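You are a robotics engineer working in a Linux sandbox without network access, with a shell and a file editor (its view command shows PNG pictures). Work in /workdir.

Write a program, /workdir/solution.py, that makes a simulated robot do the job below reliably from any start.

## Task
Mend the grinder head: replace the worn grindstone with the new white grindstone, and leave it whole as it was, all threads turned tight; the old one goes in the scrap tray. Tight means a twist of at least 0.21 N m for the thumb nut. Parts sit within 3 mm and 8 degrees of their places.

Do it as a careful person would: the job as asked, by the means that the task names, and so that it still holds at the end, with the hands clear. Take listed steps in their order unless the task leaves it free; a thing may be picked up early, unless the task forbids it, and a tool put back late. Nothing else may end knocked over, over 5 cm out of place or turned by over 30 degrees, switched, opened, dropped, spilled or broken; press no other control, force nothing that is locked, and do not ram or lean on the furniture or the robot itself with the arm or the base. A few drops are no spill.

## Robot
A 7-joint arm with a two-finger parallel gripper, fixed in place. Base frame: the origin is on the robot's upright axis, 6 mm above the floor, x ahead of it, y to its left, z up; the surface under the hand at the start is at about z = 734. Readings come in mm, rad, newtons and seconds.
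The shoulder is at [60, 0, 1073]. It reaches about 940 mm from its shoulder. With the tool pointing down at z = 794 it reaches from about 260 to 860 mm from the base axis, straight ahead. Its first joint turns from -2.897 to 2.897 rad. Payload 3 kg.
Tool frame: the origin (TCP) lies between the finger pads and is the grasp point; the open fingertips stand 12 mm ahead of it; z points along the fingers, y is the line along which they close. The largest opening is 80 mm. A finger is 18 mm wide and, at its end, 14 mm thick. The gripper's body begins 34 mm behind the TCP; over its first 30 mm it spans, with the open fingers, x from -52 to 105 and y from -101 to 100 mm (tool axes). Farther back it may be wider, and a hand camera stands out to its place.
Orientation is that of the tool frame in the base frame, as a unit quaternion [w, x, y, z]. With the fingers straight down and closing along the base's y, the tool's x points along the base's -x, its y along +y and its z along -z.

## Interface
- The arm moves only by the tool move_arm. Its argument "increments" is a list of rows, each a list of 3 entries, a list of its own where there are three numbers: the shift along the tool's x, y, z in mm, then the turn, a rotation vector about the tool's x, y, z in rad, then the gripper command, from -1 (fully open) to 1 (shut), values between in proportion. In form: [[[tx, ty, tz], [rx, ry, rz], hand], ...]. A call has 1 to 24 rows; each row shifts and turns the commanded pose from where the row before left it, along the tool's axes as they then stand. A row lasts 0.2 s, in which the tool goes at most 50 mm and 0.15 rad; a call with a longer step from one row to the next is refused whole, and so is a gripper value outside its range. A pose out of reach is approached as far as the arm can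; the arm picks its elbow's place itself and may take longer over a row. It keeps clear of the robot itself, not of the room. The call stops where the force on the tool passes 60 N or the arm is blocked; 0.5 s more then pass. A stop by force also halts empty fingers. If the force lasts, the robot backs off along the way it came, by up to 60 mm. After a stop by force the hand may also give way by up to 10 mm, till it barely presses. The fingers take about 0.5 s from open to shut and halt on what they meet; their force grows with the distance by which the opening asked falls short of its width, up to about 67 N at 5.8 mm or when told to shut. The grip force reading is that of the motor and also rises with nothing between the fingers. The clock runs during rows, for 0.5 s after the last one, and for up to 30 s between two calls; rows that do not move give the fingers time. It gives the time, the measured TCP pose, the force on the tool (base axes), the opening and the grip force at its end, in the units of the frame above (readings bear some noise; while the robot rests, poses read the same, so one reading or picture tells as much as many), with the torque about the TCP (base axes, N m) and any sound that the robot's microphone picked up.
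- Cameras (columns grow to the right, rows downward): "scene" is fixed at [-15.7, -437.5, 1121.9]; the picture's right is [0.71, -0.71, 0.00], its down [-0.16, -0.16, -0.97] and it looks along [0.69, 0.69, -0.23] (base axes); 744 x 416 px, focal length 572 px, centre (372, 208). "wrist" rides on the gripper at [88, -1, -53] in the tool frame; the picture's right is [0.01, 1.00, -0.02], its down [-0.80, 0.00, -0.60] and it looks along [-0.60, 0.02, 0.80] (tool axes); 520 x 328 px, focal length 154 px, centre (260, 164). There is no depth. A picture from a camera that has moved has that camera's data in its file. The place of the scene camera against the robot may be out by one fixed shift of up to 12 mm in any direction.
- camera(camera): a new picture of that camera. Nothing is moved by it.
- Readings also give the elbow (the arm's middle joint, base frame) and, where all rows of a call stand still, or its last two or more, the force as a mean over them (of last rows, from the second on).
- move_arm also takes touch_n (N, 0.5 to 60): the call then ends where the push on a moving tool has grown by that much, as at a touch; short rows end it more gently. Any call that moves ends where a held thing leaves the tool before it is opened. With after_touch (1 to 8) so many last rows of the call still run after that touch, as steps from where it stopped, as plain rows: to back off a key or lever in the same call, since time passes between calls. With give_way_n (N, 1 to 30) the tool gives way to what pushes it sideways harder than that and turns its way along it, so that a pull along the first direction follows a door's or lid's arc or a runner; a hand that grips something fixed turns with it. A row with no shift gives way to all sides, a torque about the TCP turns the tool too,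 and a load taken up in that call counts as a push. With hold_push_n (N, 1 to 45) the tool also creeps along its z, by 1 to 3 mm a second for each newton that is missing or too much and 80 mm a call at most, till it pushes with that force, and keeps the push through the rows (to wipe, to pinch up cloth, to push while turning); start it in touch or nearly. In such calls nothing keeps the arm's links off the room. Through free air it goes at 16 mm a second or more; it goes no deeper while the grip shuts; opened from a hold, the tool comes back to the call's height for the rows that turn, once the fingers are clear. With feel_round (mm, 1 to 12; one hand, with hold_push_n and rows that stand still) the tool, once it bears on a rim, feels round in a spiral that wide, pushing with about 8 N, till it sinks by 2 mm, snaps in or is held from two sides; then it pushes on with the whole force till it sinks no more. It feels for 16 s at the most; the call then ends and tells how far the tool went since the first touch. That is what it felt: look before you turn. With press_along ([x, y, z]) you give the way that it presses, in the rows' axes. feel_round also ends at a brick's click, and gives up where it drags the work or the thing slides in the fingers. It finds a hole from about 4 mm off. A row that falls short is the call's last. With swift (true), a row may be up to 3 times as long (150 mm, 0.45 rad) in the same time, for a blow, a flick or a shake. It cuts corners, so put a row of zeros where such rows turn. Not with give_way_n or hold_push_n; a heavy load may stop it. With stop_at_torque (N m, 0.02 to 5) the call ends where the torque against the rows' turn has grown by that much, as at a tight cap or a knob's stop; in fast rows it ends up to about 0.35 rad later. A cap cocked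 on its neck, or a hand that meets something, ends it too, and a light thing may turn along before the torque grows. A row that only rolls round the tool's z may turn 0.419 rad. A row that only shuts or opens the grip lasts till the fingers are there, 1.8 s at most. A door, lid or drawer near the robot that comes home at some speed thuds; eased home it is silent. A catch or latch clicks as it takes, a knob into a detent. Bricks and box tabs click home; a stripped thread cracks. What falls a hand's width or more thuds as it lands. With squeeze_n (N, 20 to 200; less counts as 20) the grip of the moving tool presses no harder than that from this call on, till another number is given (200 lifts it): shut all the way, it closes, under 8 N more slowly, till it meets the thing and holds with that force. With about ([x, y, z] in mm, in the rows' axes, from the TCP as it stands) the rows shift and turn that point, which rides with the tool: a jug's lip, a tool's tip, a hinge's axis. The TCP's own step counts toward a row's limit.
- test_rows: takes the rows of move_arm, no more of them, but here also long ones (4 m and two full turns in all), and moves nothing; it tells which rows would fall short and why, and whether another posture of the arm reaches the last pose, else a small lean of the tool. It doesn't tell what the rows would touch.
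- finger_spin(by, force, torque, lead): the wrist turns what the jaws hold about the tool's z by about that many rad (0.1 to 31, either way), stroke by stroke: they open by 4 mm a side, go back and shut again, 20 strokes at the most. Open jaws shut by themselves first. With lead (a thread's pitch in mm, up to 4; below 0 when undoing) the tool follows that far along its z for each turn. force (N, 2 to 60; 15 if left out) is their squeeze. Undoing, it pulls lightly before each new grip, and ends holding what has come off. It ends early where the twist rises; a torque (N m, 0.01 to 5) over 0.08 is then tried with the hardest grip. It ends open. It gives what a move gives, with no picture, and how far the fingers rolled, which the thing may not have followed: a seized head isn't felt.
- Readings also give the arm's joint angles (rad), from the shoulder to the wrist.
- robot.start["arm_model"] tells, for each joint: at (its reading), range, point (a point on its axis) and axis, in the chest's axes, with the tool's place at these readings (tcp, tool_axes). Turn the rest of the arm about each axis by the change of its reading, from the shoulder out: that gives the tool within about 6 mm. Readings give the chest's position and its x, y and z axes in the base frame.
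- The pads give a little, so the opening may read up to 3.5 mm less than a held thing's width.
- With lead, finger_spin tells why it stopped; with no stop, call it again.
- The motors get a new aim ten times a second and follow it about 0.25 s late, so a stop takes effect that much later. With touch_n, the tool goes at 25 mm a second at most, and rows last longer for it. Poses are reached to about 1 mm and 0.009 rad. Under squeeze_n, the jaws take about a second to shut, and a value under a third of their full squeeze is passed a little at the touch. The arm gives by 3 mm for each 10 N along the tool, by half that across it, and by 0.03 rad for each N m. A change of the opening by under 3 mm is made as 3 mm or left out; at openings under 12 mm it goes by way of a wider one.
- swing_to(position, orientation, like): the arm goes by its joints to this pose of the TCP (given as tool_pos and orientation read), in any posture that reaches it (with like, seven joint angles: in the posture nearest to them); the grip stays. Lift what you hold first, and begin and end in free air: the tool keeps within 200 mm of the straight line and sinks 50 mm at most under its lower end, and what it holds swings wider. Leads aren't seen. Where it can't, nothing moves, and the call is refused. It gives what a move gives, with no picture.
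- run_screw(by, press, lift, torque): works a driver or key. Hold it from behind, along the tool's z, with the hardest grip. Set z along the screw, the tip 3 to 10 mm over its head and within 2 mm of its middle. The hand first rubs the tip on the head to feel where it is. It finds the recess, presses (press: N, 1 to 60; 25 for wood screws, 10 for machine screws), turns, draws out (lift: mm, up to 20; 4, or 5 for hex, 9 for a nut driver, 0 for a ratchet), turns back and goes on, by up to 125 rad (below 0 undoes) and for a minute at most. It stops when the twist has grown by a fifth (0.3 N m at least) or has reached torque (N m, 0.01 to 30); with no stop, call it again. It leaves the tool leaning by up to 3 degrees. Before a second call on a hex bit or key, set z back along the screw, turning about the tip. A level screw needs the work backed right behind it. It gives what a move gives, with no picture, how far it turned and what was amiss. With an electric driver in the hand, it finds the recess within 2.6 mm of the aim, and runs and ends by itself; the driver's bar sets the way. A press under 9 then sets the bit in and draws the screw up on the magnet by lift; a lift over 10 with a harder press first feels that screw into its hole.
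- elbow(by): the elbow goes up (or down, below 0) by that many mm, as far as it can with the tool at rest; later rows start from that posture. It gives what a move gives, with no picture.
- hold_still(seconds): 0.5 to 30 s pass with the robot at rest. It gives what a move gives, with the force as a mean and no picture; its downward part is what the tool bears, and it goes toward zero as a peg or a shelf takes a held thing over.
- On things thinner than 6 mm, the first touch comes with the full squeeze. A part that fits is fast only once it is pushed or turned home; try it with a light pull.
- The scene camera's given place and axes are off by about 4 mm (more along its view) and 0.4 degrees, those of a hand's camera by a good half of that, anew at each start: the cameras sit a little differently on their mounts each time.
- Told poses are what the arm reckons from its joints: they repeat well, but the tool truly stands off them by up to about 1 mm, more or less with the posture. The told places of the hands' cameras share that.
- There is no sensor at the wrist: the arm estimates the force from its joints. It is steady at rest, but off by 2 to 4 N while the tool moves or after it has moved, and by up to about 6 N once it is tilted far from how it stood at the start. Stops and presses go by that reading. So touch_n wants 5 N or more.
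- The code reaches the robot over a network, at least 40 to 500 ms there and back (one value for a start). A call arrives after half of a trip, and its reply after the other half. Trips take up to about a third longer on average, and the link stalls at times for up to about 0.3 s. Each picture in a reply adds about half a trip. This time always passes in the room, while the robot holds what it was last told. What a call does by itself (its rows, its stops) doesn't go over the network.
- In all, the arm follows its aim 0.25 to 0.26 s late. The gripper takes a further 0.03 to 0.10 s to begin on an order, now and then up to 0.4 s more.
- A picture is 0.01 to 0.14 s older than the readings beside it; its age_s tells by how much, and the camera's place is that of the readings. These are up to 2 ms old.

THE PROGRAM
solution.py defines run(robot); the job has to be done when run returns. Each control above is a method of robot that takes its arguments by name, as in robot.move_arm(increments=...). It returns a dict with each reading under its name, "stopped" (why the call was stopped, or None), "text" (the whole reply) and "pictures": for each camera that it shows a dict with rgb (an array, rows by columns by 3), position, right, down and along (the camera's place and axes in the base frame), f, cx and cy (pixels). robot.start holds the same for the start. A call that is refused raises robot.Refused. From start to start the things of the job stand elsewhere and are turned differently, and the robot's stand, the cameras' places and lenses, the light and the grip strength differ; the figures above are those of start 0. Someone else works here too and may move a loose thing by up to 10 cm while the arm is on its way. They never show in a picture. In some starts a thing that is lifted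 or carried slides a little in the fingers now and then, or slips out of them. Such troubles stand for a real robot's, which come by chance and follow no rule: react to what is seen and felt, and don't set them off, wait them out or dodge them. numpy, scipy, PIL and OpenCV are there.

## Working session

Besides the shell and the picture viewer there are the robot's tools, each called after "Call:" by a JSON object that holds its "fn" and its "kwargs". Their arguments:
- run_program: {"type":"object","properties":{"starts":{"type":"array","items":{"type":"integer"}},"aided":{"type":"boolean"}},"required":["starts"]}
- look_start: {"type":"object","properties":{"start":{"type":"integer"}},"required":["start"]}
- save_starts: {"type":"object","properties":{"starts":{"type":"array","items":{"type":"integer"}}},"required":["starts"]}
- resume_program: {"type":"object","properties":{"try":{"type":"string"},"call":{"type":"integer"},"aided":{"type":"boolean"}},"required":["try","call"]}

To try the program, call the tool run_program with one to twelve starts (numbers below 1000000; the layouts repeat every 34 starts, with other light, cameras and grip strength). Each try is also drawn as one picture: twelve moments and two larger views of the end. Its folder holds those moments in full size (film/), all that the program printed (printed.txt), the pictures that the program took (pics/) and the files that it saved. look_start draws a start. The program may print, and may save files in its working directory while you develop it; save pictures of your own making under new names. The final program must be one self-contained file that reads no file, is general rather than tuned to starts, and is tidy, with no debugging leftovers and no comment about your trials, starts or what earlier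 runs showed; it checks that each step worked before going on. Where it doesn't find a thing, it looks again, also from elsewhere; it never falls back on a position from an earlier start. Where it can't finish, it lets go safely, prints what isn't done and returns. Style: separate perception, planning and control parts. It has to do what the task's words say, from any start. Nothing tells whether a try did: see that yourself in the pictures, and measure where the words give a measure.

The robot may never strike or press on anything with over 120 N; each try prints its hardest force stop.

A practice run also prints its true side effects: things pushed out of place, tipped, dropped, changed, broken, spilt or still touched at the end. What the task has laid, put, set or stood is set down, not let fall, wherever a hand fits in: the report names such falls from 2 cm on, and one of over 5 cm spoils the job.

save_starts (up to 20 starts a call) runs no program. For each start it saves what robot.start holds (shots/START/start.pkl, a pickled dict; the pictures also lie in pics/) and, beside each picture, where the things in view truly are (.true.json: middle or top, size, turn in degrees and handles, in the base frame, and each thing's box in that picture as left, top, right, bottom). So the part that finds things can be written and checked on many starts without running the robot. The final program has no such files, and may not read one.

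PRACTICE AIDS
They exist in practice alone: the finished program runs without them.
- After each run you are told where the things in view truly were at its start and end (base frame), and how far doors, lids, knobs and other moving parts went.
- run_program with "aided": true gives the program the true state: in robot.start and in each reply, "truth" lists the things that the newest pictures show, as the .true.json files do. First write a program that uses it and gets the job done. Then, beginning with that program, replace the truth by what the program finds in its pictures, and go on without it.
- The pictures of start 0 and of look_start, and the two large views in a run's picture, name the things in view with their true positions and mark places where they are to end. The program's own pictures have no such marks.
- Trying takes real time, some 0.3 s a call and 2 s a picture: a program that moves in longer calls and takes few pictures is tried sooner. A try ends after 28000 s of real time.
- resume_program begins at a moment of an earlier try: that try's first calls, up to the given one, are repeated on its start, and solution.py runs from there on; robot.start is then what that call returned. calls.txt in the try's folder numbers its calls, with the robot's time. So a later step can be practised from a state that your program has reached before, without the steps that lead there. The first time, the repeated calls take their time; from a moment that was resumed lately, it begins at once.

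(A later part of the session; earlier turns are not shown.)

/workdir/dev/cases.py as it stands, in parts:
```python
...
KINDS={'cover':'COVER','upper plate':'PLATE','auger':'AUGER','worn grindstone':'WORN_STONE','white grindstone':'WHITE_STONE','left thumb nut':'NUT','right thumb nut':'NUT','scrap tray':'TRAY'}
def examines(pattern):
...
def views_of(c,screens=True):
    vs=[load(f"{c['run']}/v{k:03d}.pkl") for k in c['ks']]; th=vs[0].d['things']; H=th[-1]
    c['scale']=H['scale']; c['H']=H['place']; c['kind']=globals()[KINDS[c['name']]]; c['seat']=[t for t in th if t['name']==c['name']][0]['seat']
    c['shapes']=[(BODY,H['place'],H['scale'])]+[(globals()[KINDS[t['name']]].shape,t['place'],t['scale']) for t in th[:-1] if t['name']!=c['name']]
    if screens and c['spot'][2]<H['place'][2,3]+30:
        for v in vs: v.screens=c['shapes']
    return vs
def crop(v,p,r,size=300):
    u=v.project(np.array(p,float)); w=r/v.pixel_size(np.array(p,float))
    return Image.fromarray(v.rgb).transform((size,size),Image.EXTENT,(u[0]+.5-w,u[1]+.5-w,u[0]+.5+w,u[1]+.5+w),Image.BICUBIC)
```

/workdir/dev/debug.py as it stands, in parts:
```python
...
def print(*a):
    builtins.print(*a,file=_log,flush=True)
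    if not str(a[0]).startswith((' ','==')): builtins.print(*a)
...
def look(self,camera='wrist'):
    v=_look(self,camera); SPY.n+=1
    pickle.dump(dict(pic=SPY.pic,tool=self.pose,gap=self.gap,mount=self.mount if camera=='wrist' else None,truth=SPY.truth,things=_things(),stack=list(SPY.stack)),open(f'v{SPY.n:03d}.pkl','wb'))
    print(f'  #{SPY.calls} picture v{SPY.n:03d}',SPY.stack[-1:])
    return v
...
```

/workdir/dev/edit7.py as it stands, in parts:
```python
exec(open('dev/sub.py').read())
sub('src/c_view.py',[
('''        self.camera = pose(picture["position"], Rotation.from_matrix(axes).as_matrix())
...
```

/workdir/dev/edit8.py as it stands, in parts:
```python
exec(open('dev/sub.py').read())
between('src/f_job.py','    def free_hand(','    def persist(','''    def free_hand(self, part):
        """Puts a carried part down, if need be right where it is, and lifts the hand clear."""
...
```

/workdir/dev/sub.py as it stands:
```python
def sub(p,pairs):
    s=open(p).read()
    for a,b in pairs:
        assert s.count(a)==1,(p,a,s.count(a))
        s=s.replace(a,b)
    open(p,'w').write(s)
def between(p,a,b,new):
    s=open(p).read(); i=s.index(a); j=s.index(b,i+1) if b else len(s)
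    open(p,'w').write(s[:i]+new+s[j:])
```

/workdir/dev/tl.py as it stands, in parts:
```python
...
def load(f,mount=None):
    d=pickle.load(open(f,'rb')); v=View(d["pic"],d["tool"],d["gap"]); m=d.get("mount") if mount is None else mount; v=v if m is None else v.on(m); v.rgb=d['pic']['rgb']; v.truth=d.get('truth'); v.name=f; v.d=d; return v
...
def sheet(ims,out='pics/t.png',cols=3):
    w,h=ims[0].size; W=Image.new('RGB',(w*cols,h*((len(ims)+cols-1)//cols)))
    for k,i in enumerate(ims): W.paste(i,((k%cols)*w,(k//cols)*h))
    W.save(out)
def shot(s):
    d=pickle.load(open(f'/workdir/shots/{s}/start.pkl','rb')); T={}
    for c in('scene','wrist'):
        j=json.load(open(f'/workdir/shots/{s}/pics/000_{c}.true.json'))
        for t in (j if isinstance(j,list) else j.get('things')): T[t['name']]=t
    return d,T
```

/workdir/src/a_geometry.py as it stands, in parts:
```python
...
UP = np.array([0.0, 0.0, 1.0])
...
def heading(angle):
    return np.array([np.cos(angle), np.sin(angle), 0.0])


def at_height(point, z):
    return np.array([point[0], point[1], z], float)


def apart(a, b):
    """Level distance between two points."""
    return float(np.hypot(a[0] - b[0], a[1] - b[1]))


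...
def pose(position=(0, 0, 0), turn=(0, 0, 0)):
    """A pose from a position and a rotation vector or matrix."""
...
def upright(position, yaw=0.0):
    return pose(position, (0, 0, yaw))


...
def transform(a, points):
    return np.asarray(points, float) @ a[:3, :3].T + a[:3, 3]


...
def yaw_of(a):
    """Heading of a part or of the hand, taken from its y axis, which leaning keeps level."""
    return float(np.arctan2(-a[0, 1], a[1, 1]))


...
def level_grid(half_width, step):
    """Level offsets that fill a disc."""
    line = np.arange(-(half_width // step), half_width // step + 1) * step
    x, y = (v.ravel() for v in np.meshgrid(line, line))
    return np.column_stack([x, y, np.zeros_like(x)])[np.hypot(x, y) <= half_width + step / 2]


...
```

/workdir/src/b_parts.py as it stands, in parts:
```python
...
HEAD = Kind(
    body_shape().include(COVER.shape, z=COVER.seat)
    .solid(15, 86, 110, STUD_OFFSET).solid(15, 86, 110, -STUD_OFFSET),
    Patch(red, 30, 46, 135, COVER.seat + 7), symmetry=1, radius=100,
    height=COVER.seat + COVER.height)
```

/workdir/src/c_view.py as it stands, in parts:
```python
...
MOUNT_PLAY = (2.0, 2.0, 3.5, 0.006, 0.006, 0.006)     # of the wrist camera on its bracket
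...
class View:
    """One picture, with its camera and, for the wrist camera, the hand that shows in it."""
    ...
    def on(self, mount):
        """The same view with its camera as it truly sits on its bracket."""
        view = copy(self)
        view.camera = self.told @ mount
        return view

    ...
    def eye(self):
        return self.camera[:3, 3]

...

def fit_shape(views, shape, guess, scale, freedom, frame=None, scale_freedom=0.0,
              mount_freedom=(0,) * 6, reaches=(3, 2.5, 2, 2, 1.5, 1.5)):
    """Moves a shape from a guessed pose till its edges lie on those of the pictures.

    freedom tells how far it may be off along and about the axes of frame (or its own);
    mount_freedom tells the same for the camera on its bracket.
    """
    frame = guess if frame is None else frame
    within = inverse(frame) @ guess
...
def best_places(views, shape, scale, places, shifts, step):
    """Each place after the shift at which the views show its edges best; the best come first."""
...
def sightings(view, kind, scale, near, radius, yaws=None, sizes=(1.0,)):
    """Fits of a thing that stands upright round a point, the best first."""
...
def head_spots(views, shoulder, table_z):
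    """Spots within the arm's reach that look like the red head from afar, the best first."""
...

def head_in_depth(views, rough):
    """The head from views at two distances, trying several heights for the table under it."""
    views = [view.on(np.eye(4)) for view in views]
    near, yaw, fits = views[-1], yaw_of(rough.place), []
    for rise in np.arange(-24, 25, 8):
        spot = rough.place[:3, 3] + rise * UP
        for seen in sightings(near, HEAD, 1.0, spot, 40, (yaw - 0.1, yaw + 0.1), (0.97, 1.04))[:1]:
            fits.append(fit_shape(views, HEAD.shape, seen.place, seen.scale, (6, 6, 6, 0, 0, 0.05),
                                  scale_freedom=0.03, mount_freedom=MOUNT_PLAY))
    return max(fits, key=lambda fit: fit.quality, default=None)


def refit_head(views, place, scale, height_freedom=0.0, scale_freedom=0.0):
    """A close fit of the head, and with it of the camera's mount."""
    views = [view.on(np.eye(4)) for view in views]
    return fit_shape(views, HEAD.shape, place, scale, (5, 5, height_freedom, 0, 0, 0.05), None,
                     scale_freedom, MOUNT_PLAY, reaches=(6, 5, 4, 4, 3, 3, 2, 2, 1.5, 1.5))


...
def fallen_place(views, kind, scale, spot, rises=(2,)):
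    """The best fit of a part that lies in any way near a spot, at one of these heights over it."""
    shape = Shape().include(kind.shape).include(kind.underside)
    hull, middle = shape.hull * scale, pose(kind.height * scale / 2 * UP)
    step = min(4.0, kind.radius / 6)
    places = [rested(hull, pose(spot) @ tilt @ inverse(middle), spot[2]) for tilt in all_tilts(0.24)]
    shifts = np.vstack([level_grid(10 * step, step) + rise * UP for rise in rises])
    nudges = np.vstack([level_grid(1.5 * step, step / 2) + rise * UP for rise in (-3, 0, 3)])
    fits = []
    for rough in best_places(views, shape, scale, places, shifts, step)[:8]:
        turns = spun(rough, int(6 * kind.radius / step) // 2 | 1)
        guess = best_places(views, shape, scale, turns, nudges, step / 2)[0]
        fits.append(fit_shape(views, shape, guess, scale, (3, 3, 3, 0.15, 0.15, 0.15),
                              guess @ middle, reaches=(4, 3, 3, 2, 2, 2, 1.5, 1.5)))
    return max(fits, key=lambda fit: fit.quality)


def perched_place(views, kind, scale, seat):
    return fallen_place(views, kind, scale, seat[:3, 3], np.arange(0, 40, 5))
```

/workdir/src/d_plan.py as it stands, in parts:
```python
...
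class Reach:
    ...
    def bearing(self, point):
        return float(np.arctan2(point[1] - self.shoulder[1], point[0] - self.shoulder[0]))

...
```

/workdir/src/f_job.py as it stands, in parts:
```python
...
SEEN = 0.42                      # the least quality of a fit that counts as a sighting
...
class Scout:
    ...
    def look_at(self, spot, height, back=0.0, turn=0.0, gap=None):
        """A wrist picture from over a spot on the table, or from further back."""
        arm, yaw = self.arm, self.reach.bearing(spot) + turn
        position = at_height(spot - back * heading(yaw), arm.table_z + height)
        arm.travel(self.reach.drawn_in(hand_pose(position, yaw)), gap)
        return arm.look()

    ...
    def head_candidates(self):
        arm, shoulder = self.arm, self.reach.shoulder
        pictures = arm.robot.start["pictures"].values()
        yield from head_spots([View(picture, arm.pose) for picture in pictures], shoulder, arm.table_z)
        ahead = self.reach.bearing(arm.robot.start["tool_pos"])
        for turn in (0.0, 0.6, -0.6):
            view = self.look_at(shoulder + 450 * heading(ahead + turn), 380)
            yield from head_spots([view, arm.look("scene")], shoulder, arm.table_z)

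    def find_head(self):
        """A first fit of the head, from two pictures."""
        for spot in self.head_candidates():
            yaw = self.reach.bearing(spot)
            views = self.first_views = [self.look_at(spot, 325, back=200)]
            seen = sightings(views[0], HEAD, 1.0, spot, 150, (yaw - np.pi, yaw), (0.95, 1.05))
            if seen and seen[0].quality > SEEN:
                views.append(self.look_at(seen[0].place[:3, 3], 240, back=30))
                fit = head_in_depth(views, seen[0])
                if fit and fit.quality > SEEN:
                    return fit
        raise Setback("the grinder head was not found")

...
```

View /workdir/pics/t.png

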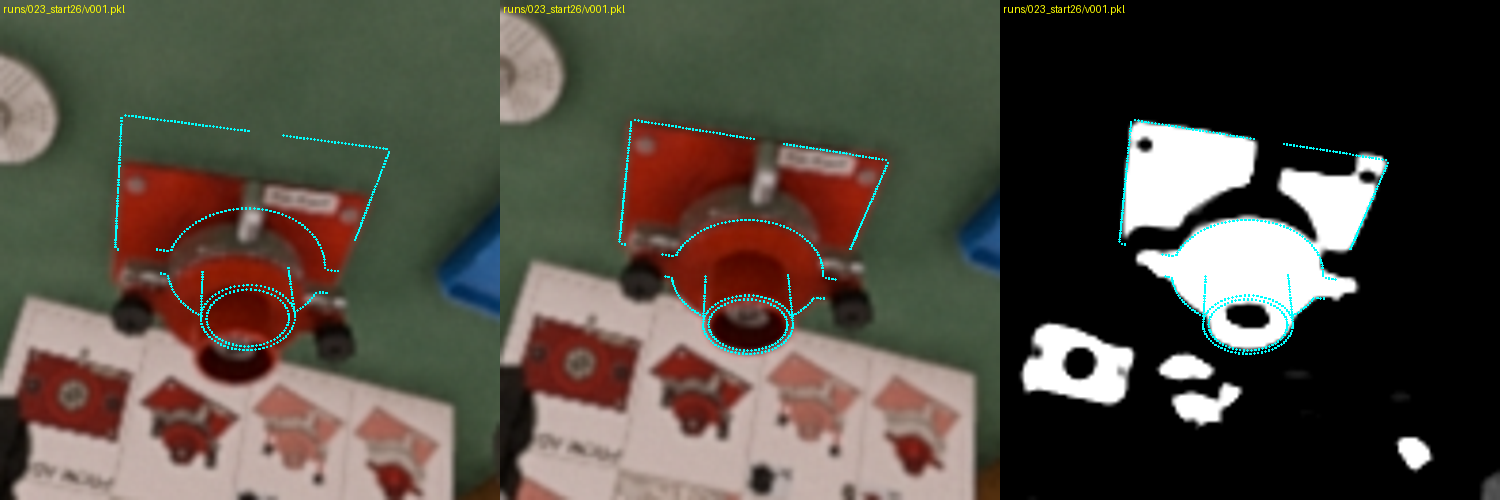

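```bash
cd /workdir && cat > /tmp/e.py <<'EOF'
exec(open('/workdir/dev/sub.py').read())
between('src/c_view.py','def head_in_depth','def refit_head','''def head_near(view, spot, radius, yaws):
    """The best fit of the head round a spot, at about one of these headings."""
    turns, shifts = [upright(spot, yaw) for yaw in yaws], level_grid(radius, 4)
    return best_of(
        fit_shape([view], HEAD.shape, guess, scale, (4, 4, 0, 0, 0, 0.1), scale_freedom=0.03)
        for scale in (0.96, 1.0, 1.04)
        for guess in best_places([view], HEAD.shape, scale, turns, shifts, 4)[:3])


def head_in_depth(views, rough):
    """The head from views at two distances, trying several heights for the table under it."""
    views = [view.on(np.eye(4)) for view in views]
    guesses = (head_near(views[-1], rough.place[:3, 3] + rise * UP, 40, [yaw_of(rough.place)])
               for rise in np.arange(-24, 25, 8))
    return best_of(fit_shape(views, HEAD.shape, seen.place, seen.scale, (6, 6, 6, 0, 0, 0.05),
                             scale_freedom=0.03, mount_freedom=MOUNT_PLAY) for seen in guesses)


''')
sub('src/c_view.py',[('''def fit_shape(views''','''def best_of(sightings):
    return max(sightings, key=lambda sighting: sighting.quality)


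def fit_shape(views'''),("    return max(fits, key=lambda fit: fit.quality)\n\n\ndef perched","    return best_of(fits)\n\n\ndef perched")])
sub('src/f_job.py',[('''            seen = sightings(views[0], HEAD, 1.0, spot, 150, (yaw - np.pi, yaw), (0.95, 1.05))
            if seen and seen[0].quality > SEEN:
                views.append(self.look_at(seen[0].place[:3, 3], 240, back=30))
                fit = head_in_depth(views, seen[0])
                if fit and fit.quality > SEEN:
                    return fit
''','''            rough = head_near(views[0], spot, 100, np.arange(yaw - np.pi, yaw, 0.06))
            if rough.quality > SEEN - 0.1:
                views.append(self.look_at(rough.place[:3, 3], 240, back=30))
                fit = head_in_depth(views, rough)
                if fit.quality > SEEN:
                    return fit
'''),('''        pictures = arm.robot.start["pictures"].values()
        yield from head_spots([View(picture, arm.pose) for picture in pictures], shoulder, arm.table_z)
        ahead = self.reach.bearing(arm.robot.start["tool_pos"])
''','''        scene = arm.look("scene")
        yield from head_spots([arm.look(), scene], shoulder, arm.table_z)
        ahead = self.reach.bearing(transform(scene.camera, (0, 0, 800)))
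''')])
EOF
python3 /tmp/e.py; cat > dev/t14.py <<'EOF'
exec(open('/workdir/dev/cases.py').read())
import os
rng=np.random.default_rng(0)
for s in sorted(int(x) for x in os.listdir('shots')):
    d,T=shot(s); p=d['pictures']['scene']; c=T['throat cover']; c=np.array(c.get('centre') or c.get('middle'))
    f=np.array(p['position'])+800*np.array(p['along'])
    w,x,y,z=d['orientation']; tool=pose(d['tool_pos'],Rotation.from_quat([x,y,z,w]).as_matrix())
    sp=head_spots([View(q,tool) for q in d['pictures'].values()],np.array([60,0,1073.]),734.)
    print(s,round(np.degrees(np.arctan2(f[1],f[0]-60)-np.arctan2(c[1],c[0]-60))),[round(apart(q,c)) for q in sp],end='; ')
print()
for run in sorted(glob.glob('runs/02*')):
    v=load(run+'/v001.pkl',np.eye(4)); yaw=yaw_of(v.tool); spot=at_height(v.tool[:3,3]+200*heading(yaw),734)+at_height(rng.uniform(-30,30,2),0)
    t0=time.time(); f=head_near(v,spot,100,np.arange(yaw-np.pi,yaw,0.06)); t1=time.time()
    g=head_in_depth([v,load(run+'/v002.pkl')],f)
    print(run,round(f.quality,2),f.place[:3,3],round(t1-t0,1),round(g.quality,2),g.place[:3,3],round(time.time()-t1,1))
EOF
python3 dev/t14.py; grep -h -B3 -i "left the\|leaves\|slipped" runs/01[6-9]*/log.txt runs/02[01]*/log.txt | cut -c1-250 | tail -60
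```

```text
0 -1 [4, 245, 231]; 1 -37 [9, 265]; 2 -2 [10]; 3 4 [5]; 4 0 [9]; 5 0 [9]; 6 9 [2]; 7 6 [10, 226]; 8 0 [52]; 9 32 [11]; 10 -1 [17, 270]; 11 -38 [21]; 12 -2 [4]; 13 34 [10]; 14 27 [28, 248]; 15 -1 [12, 296]; 16 0 [6, 287, 273]; 17 3 [12]; 18 -6 [16, 247, 239]; 19 1 [4]; 20 41 [26]; 21 17 [15]; 22 -4 [15]; 23 33 [14, 262]; 24 42 [19, 225, 243]; 25 3 [5]; 26 1 [12]; 27 -7 [4, 294]; 28 44 [13, 256]; 29 -5 [11]; 30 62 [14]; 31 11 [41, 242]; 32 10 [16]; 33 4 [37, 254]; 
   hold pick_f q 0.85 d [-0.21 -0.01 -0.04] rot deg [-0.   -0.43  0.02]
  #169 t356.3 pick_from_table n2 p[240.0, 504.9, 783.4] y46.7 F[0.0, -1.1, -2.7] Mz0.09 g47.9/46.9 
== slide_on(upper plate) call 169
  #170 t359.6 carry n14 p[469.4, 548.1, 902.1] y46.3 F[0.3, 0.9, -0.9] Mz0.11 g0.0/36.2 stopped in row 12: the held thing left the tool; the commanded pose is now the measured one
--
  #130 t259.1 shut_on n1 p[530.3, 509.8, 852.2] y40.0 F[0.7, 1.2, -1.8] Mz-0.01 g28.5/60.5
  #131 t261.2 draw_off n8 p[529.9, 509.4, 890.5] y40.0 F[1.0, -0.9, -5.1] Mz-0.13 g28.5/60.9
== park(auger) call 131
  #132 t263.7 carry n14 p[586.1, 305.7, 899.5] y40.0 F[1.2, 1.3, -2.0] Mz-0.04 g0.0/46.4 heard: thud | | stopped in row 9: the held thing left the tool; the commanded pose is now the measured one
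--
  #113 t243.0 shut_on n1 p[457.2, 527.8, 828.7] y49.2 F[0.3, -0.7, 0.5] Mz0.12 g47.7/65.9
  #114 t246.1 draw_off n12 p[457.6, 528.0, 885.3] y49.2 F[-0.2, -0.9, -4.2] Mz0.04 g47.7/66.2
== park(upper plate) call 114
  #115 t250.1 carry n16 p[656.4, 298.4, 801.7] y49.2 F[0.3, -0.5, 0.3] Mz-0.06 g0.0/50.5 | stopped in row 16: the held thing left the tool; the commanded pose is now the measured one
--
   hold pick_f q 0.64 d [-0.28  0.02  0.21] rot deg [-0.    0.12 -0.03]
  #163 t338.0 pick_from_table n2 p[278.9, 350.0, 774.4] y33.8 F[-0.7, -0.2, -0.9] Mz-0.13 g28.4/66.4
== slide_on(auger) call 163
  #164 t341.0 carry n14 p[435.0, 504.8, 890.3] y47.2 F[-0.9, -0.7, -0.2] Mz0.05 g0.0/48.3 | stopped in row 12: the held thing left the tool; the commanded pose is now the measured one
--
  #102 t267.8 shut_on n2 p[538.4, 583.6, 846.7] y46.7 l0 F[-0.5, -0.2, -0.8] Mz-0.02 g55.0/39.5 
  #103 t270.7 draw_off n9 p[538.9, 583.1, 891.4] y46.7 l0 F[0.4, -0.6, -4.7] Mz-0.06 g55.0/40.2 
== park(cover) call 103
  #104 t274.4 carry n11 p[394.8, 436.2, 811.9] y46.7 l0 F[0.1, 0.2, -1.4] Mz0.01 g0.0/28.9 stopped in row 11: the held thing left the tool; the commanded pose is now the measured one
--
  #118 t266.4 shut_on n2 p[554.4, 608.7, 855.7] y49.0 l0 F[0.3, 0.2, -1.9] Mz0.19 g28.0/62.0 
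  #119 t268.7 draw_off n8 p[554.2, 608.6, 892.3] y49.0 l0 F[-0.6, -0.7, -2.5] Mz-0.07 g28.0/61.8 
== park(auger) call 119
  #120 t270.7 carry n13 p[462.3, 517.5, 901.5] y49.0 l0 F[0.2, 0.8, -1.9] Mz-0.04 g0.0/45.5 stopped in row 6: the held thing left the tool; the commanded pose is now the measured one
--
   hold pick_f q 0.84 d [ 0.33 -0.03 -0.83] rot deg [ 0.   -0.68  0.04]
  #192 t408.9 pick_from_table n2 p[134.9, 662.8, 786.9] y48.6 l0 F[0.2, 0.1, -4.8] Mz-0.12 g47.2/61.9 
== slide_on(upper plate) call 192
  #193 t409.9 carry n20 p[134.6, 663.4, 873.1] y48.6 l0 F[-0.8, -0.2, -1.3] Mz-0.09 g0.0/44.0 stopped in row 3: the held thing left the tool; the commanded pose is now the measured oneTraceback (most recent call last):
  File "/workdir/dev/t14.py", line 12, in <module>
    v=load(run+'/v001.pkl',np.eye(4)); yaw=yaw_of(v.tool); spot=at_height(v.tool[:3,3]+200*heading(yaw),734)+at_height(rng.uniform(-30,30,2),0)
  File "<string>", line 5, in load
FileNotFoundError: [Errno 2] No such file or directory: 'runs/020_start0/v001.pkl'
```

```bash
cd /workdir && grep -n "head_near\|best_of" src/*.py && cat > dev/t14.py <<'EOF'
exec(open('/workdir/dev/cases.py').read())
rng=np.random.default_rng(0)
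for run in sorted(glob.glob('runs/02[1-9]*')):
    v=load(run+'/v001.pkl',np.eye(4)); yaw=yaw_of(v.tool); spot=at_height(v.tool[:3,3]+200*heading(yaw),734)+at_height(rng.uniform(-30,30,2),0)
    t0=time.time(); f=head_near(v,spot,100,np.arange(yaw-np.pi,yaw,0.06)); t1=time.time()
    g=head_in_depth([v,load(run+'/v002.pkl')],f)
    print(run,round(f.quality,2),f.place[:3,3],round(t1-t0,1),round(g.quality,2),g.place[:3,3],round(time.time()-t1,1))
EOF
python3 dev/t14.py
```

```text
src/c_view.py:131:def best_of(sightings):
src/c_view.py:258:def head_near(view, spot, radius, yaws):
src/c_view.py:261:    return best_of(
src/c_view.py:270:    guesses = (head_near(views[-1], rough.place[:3, 3] + rise * UP, 40, [yaw_of(rough.place)])
src/c_view.py:272:    return best_of(fit_shape(views, HEAD.shape, seen.place, seen.scale, (6, 6, 6, 0, 0, 0.05),
src/c_view.py:380:    return best_of(fits)
src/f_job.py:53:            rough = head_near(views[0], spot, 100, np.arange(yaw - np.pi, yaw, 0.06))
runs/021_start19 0.66 [540.11 583.5  734.  ] 8.3 0.65 [539.3  584.48 738.11] 1.1
runs/021_start20 0.66 [560.2 616.8 734. ] 8.0 0.66 [552.69 611.39 747.64] 1.0
runs/021_start21 0.64 [581.19 533.83 734.  ] 7.8 0.63 [585.4  537.74 725.38] 1.0
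runs/021_start22 0.64 [561.76 588.04 734.  ] 7.9 0.64 [558.43 585.3  745.98] 1.0
runs/022_start21 0.63 [581.22 533.88 734.  ] 7.7 0.64 [583.65 536.33 729.45] 1.0
runs/022_start23 0.64 [485.2  593.21 734.  ] 7.9 0.64 [482.7  587.71 744.3 ] 1.0
runs/022_start24 0.65 [417.51 659.79 734.  ] 8.1 0.66 [418.65 661.16 732.12] 1.0
runs/022_start25 0.63 [582.12 497.97 734.  ] 7.8 0.63 [577.96 495.94 737.27] 1.0
runs/023_start26 0.65 [423.31 650.59 734.  ] 8.8 0.64 [420.71 647.39 740.47] 1.1
runs/023_start27 0.63 [346.66 581.46 734.  ] 9.0 0.65 [343.53 578.52 745.21] 1.0
runs/023_start28 0.65 [558.95 527.93 734.  ] 9.2 0.66 [561.84 529.89 730.91] 1.0
runs/023_start29 0.63 [500.73 548.45 734.  ] 8.2 0.65 [501.06 550.04 732.65] 1.0
runs/023_start30 0.65 [491.47 570.85 734.  ] 7.8 0.66 [491.13 572.3  731.28] 1.0
runs/023_start31 0.67 [409.28 658.19 734.  ] 8.7 0.7 [409.72 657.95 735.54] 1.0
runs/023_start32 0.63 [517.44 494.84 734.  ] 8.8 0.63 [521.8  495.24 735.07] 1.0
runs/023_start33 0.65 [371.97 652.7  734.  ] 8.4 0.65 [371.63 651.36 735.31] 1.0
```

```bash
cd /workdir && cat > dev/t15.py <<'EOF'
exec(open('/workdir/dev/cases.py').read())
ims=[]
for s in range(34):
    d,T=shot(s); p=d['pictures']['scene']; c=T['throat cover']; c=np.array(c.get('centre') or c.get('middle'))
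    v=View(p,np.eye(4)); v.rgb=p['rgb']; im=crop(v,c-(40,40,60),300,190); ImageDraw.Draw(im).text((2,2),str(s),fill=(255,255,0)); ims.append(im)
sheet(ims,cols=9)
for c in examines('runs/022*'):
    if c['d']<45: print(c['run'][-7:],c['name'],c['ks'][0],c['spot'],c['q'],c['true'],round(c['d']))
EOF
python3 dev/t15.py
```

```text
start21 right thumb nut 38 [629.6 485.9 819.9] 0.66 ([630.0, 486.0, 838.0], 0) 0
start21 cover 48 [443.1 391.1 734.6] 0.81 ([435.0, 383.0, 759.0], 180) 11
start21 cover 52 [352.3 459.3 734.6] 0.76 ([345.0, 453.0, 759.0], 0) 10
start21 upper plate 56 [521.7 405.  734.6] 0.79 ([526.0, 422.0, 749.0], 0) 18
start21 auger 73 [582.3 538.2 816.5] 0.25 ([554.0, 554.0, 816.0], 74) 32
start21 white grindstone 116 [688.7 409.1 734.6] 0.73 ([690.0, 406.0, 749.0], 0) 3
start21 white grindstone 131 [418.3 331.  734.6] 0.7 ([418.0, 329.0, 749.0], 0) 2
start21 white grindstone 146 [417.6 331.7 734.6] 0.72 ([418.0, 331.0, 749.0], 0) 1
start21 white grindstone 161 [418.4 330.8 734.6] 0.7 ([419.0, 330.0, 749.0], 0) 1
start21 white grindstone 176 [419.6 330.5 734.6] 0.72 ([420.0, 330.0, 749.0], 0) 1
start21 white grindstone 191 [419.7 331.2 734.6] 0.72 ([420.0, 330.0, 749.0], 0) 1
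start21 white grindstone 206 [418.7 329.9 734.6] 0.72 ([419.0, 329.0, 749.0], 0) 1
start23 left thumb nut 13 [436.6 641.5 830.2] 0.74 ([436.0, 641.0, 847.0], 0) 1
start23 right thumb nut 23 [528.9 536.4 830.2] 0.75 ([529.0, 536.0, 847.0], 0) 0
start23 cover 33 [482.7 588.9 823. ] 0.64 ([494.0, 592.0, 860.0], 16) 12
start23 cover 37 [578.1 227.5 745.6] 0.74 ([577.0, 227.0, 770.0], 0) 1
start23 upper plate 42 [417.6 482.9 745.6] 0.78 ([416.0, 475.0, 760.0], 0) 8
start23 auger 51 [372.6 552.9 745.6] 0.24 ([369.0, 550.0, 759.0], 90) 5
start23 worn grindstone 92 [482.7 588.9 798.6] 0.47 ([482.0, 588.0, 812.0], 0) 1
start23 worn grindstone 104 [418.9 298.1 745.6] 0.71 ([418.0, 298.0, 759.0], 0) 1
start23 white grindstone 117 [628.1 397.9 745.6] 0.7 ([628.0, 396.0, 759.0], 0) 2
start23 auger 131 [367.6 552.9 745.6] 0.26 ([369.0, 550.0, 759.0], 90) 3
start23 auger 148 [382.6 547.9 745.6] 0.31 ([369.0, 550.0, 759.0], 90) 14
start24 left thumb nut 9 [345.1 698.1 738.9] 0.25 ([366.0, 704.0, 840.0], 0) 22
start24 left thumb nut 17 [366.1 704.  822. ] 0.79 ([366.0, 704.0, 840.0], 0) 0
start24 right thumb nut 27 [520.1 598.1 738.9] 0.82 ([520.0, 598.0, 749.0], 0) 0
start24 cover 36 [350.1 513.1 738.9] 0.8 ([351.0, 512.0, 763.0], 0) 1
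start24 upper plate 44 [445.8 353.3 738.9] 0.8 ([444.0, 353.0, 753.0], 0) 2
start24 auger 53 [418.9 660.1 818.7] 0.65 ([419.0, 660.0, 835.0], 0) 0
start24 worn grindstone 59 [335.1 718.1 738.9] 0.71 ([328.0, 741.0, 753.0], 180) 24
start24 white grindstone 67 [470.1 563.1 738.9] 0.74 ([490.0, 534.0, 753.0], 0) 35
start24 auger 87 [225.1 608.1 738.9] 0.27 ([227.0, 604.0, 752.0], 90) 5
start24 auger 109 [245.1 598.1 738.9] 0.3 ([227.0, 604.0, 752.0], 90) 19
start24 auger 132 [225.1 608.1 738.9] 0.29 ([227.0, 604.0, 752.0], 90) 5
start24 auger 149 [240.1 603.1 738.9] 0.27 ([227.0, 604.0, 752.0], 90) 13
start25 left thumb nut 13 [559.4 363.6 742.6] 0.36 ([559.0, 362.0, 757.0], 90) 2
start25 right thumb nut 30 [564.4 363.6 742.6] 0.35 ([559.0, 362.0, 757.0], 90) 6
start25 cover 51 [444.4 318.6 742.6] 0.6 ([446.0, 322.0, 779.0], 119) 4
start25 cover 60 [544.4 368.6 742.6] 0.31 ([538.0, 351.0, 779.0], 119) 19
start25 cover 73 [549.4 353.6 742.6] 0.37 ([538.0, 351.0, 779.0], 119) 12
start25 cover 90 [504.4 378.6 742.6] 0.31 ([538.0, 351.0, 779.0], 119) 43
start25 auger 129 [579.3 494.8 822.7] 0.26 ([553.0, 488.0, 825.0], 19) 27
start25 worn grindstone 161 [382.5 518.4 742.6] 0.7 ([393.0, 516.0, 761.0], 0) 11
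start25 white grindstone 168 [637.8 353.6 742.6] 0.64 ([652.0, 325.0, 757.0], 0) 32
```

View /workdir/pics/t.png

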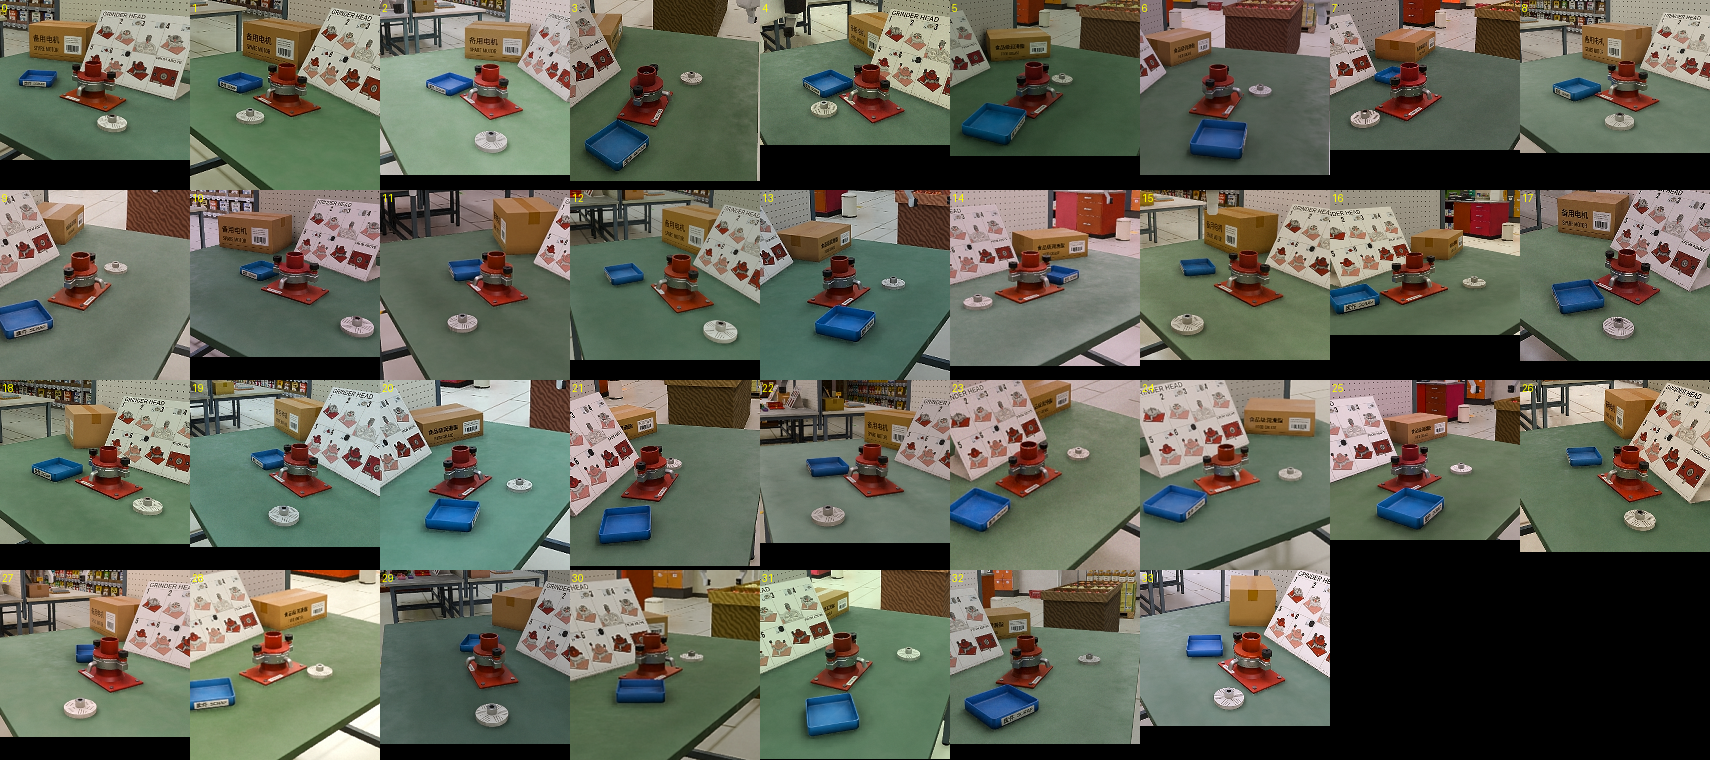

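```bash
cd /workdir && cat > dev/t16.py <<'EOF'
exec(open('/workdir/dev/cases.py').read())
ims=[]
for run in ('023_start27','023_start30','023_start31','023_start33'):
  for f in sorted(glob.glob(f'runs/{run}/v*.pkl')):
    d=pickle.load(open(f,'rb'))
    if d['stack'][-1]=='pick_from_table' and 40<d['gap']<50:
        t=min(d['things'],key=lambda t:apart(t['place'][:3,3],d['tool'][:3,3]))
        if t['name'] in('auger','left thumb nut'):
            v=load(f); k=globals()[KINDS[t['name']]]
            ims.append(crop(v,transform(t['place'],k.height/2*UP),30,330))
for c in examines('runs/022*'):
    if (c['run'][-2:],c['ks'][0]) in (('23',51),('24',87),('25',13)):
        ims+=[crop(v,c['true'][0],40,330) for v in views_of(c)]
sheet(ims,cols=4)
EOF
python3 dev/t16.py
```

```text
Traceback (most recent call last):
  File "/workdir/dev/t16.py", line 6, in <module>
    if d['stack'][-1]=='pick_from_table' and 40<d['gap']<50:
       ~~~~~~~~~~^^^^
IndexError: list index out of range
```

View /workdir/pics/t.png

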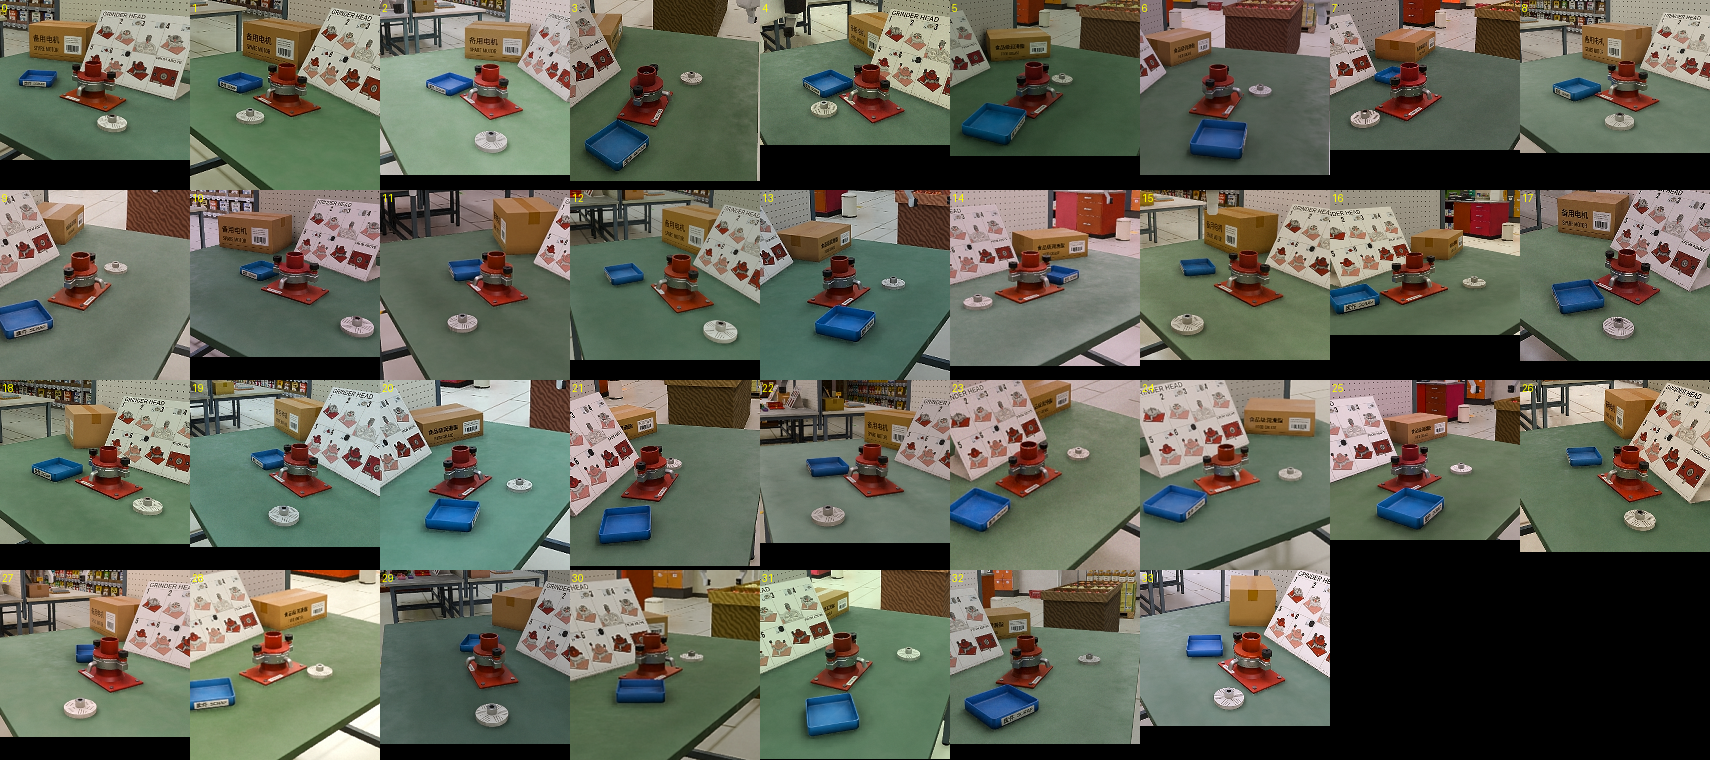

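```bash
cd /workdir && sed -i "s/d\['stack'\]\[-1\]=='pick_from_table'/d['stack'][-1:]==['pick_from_table']/" dev/t16.py && python3 dev/t16.py && echo ok
```

```text
ok
```

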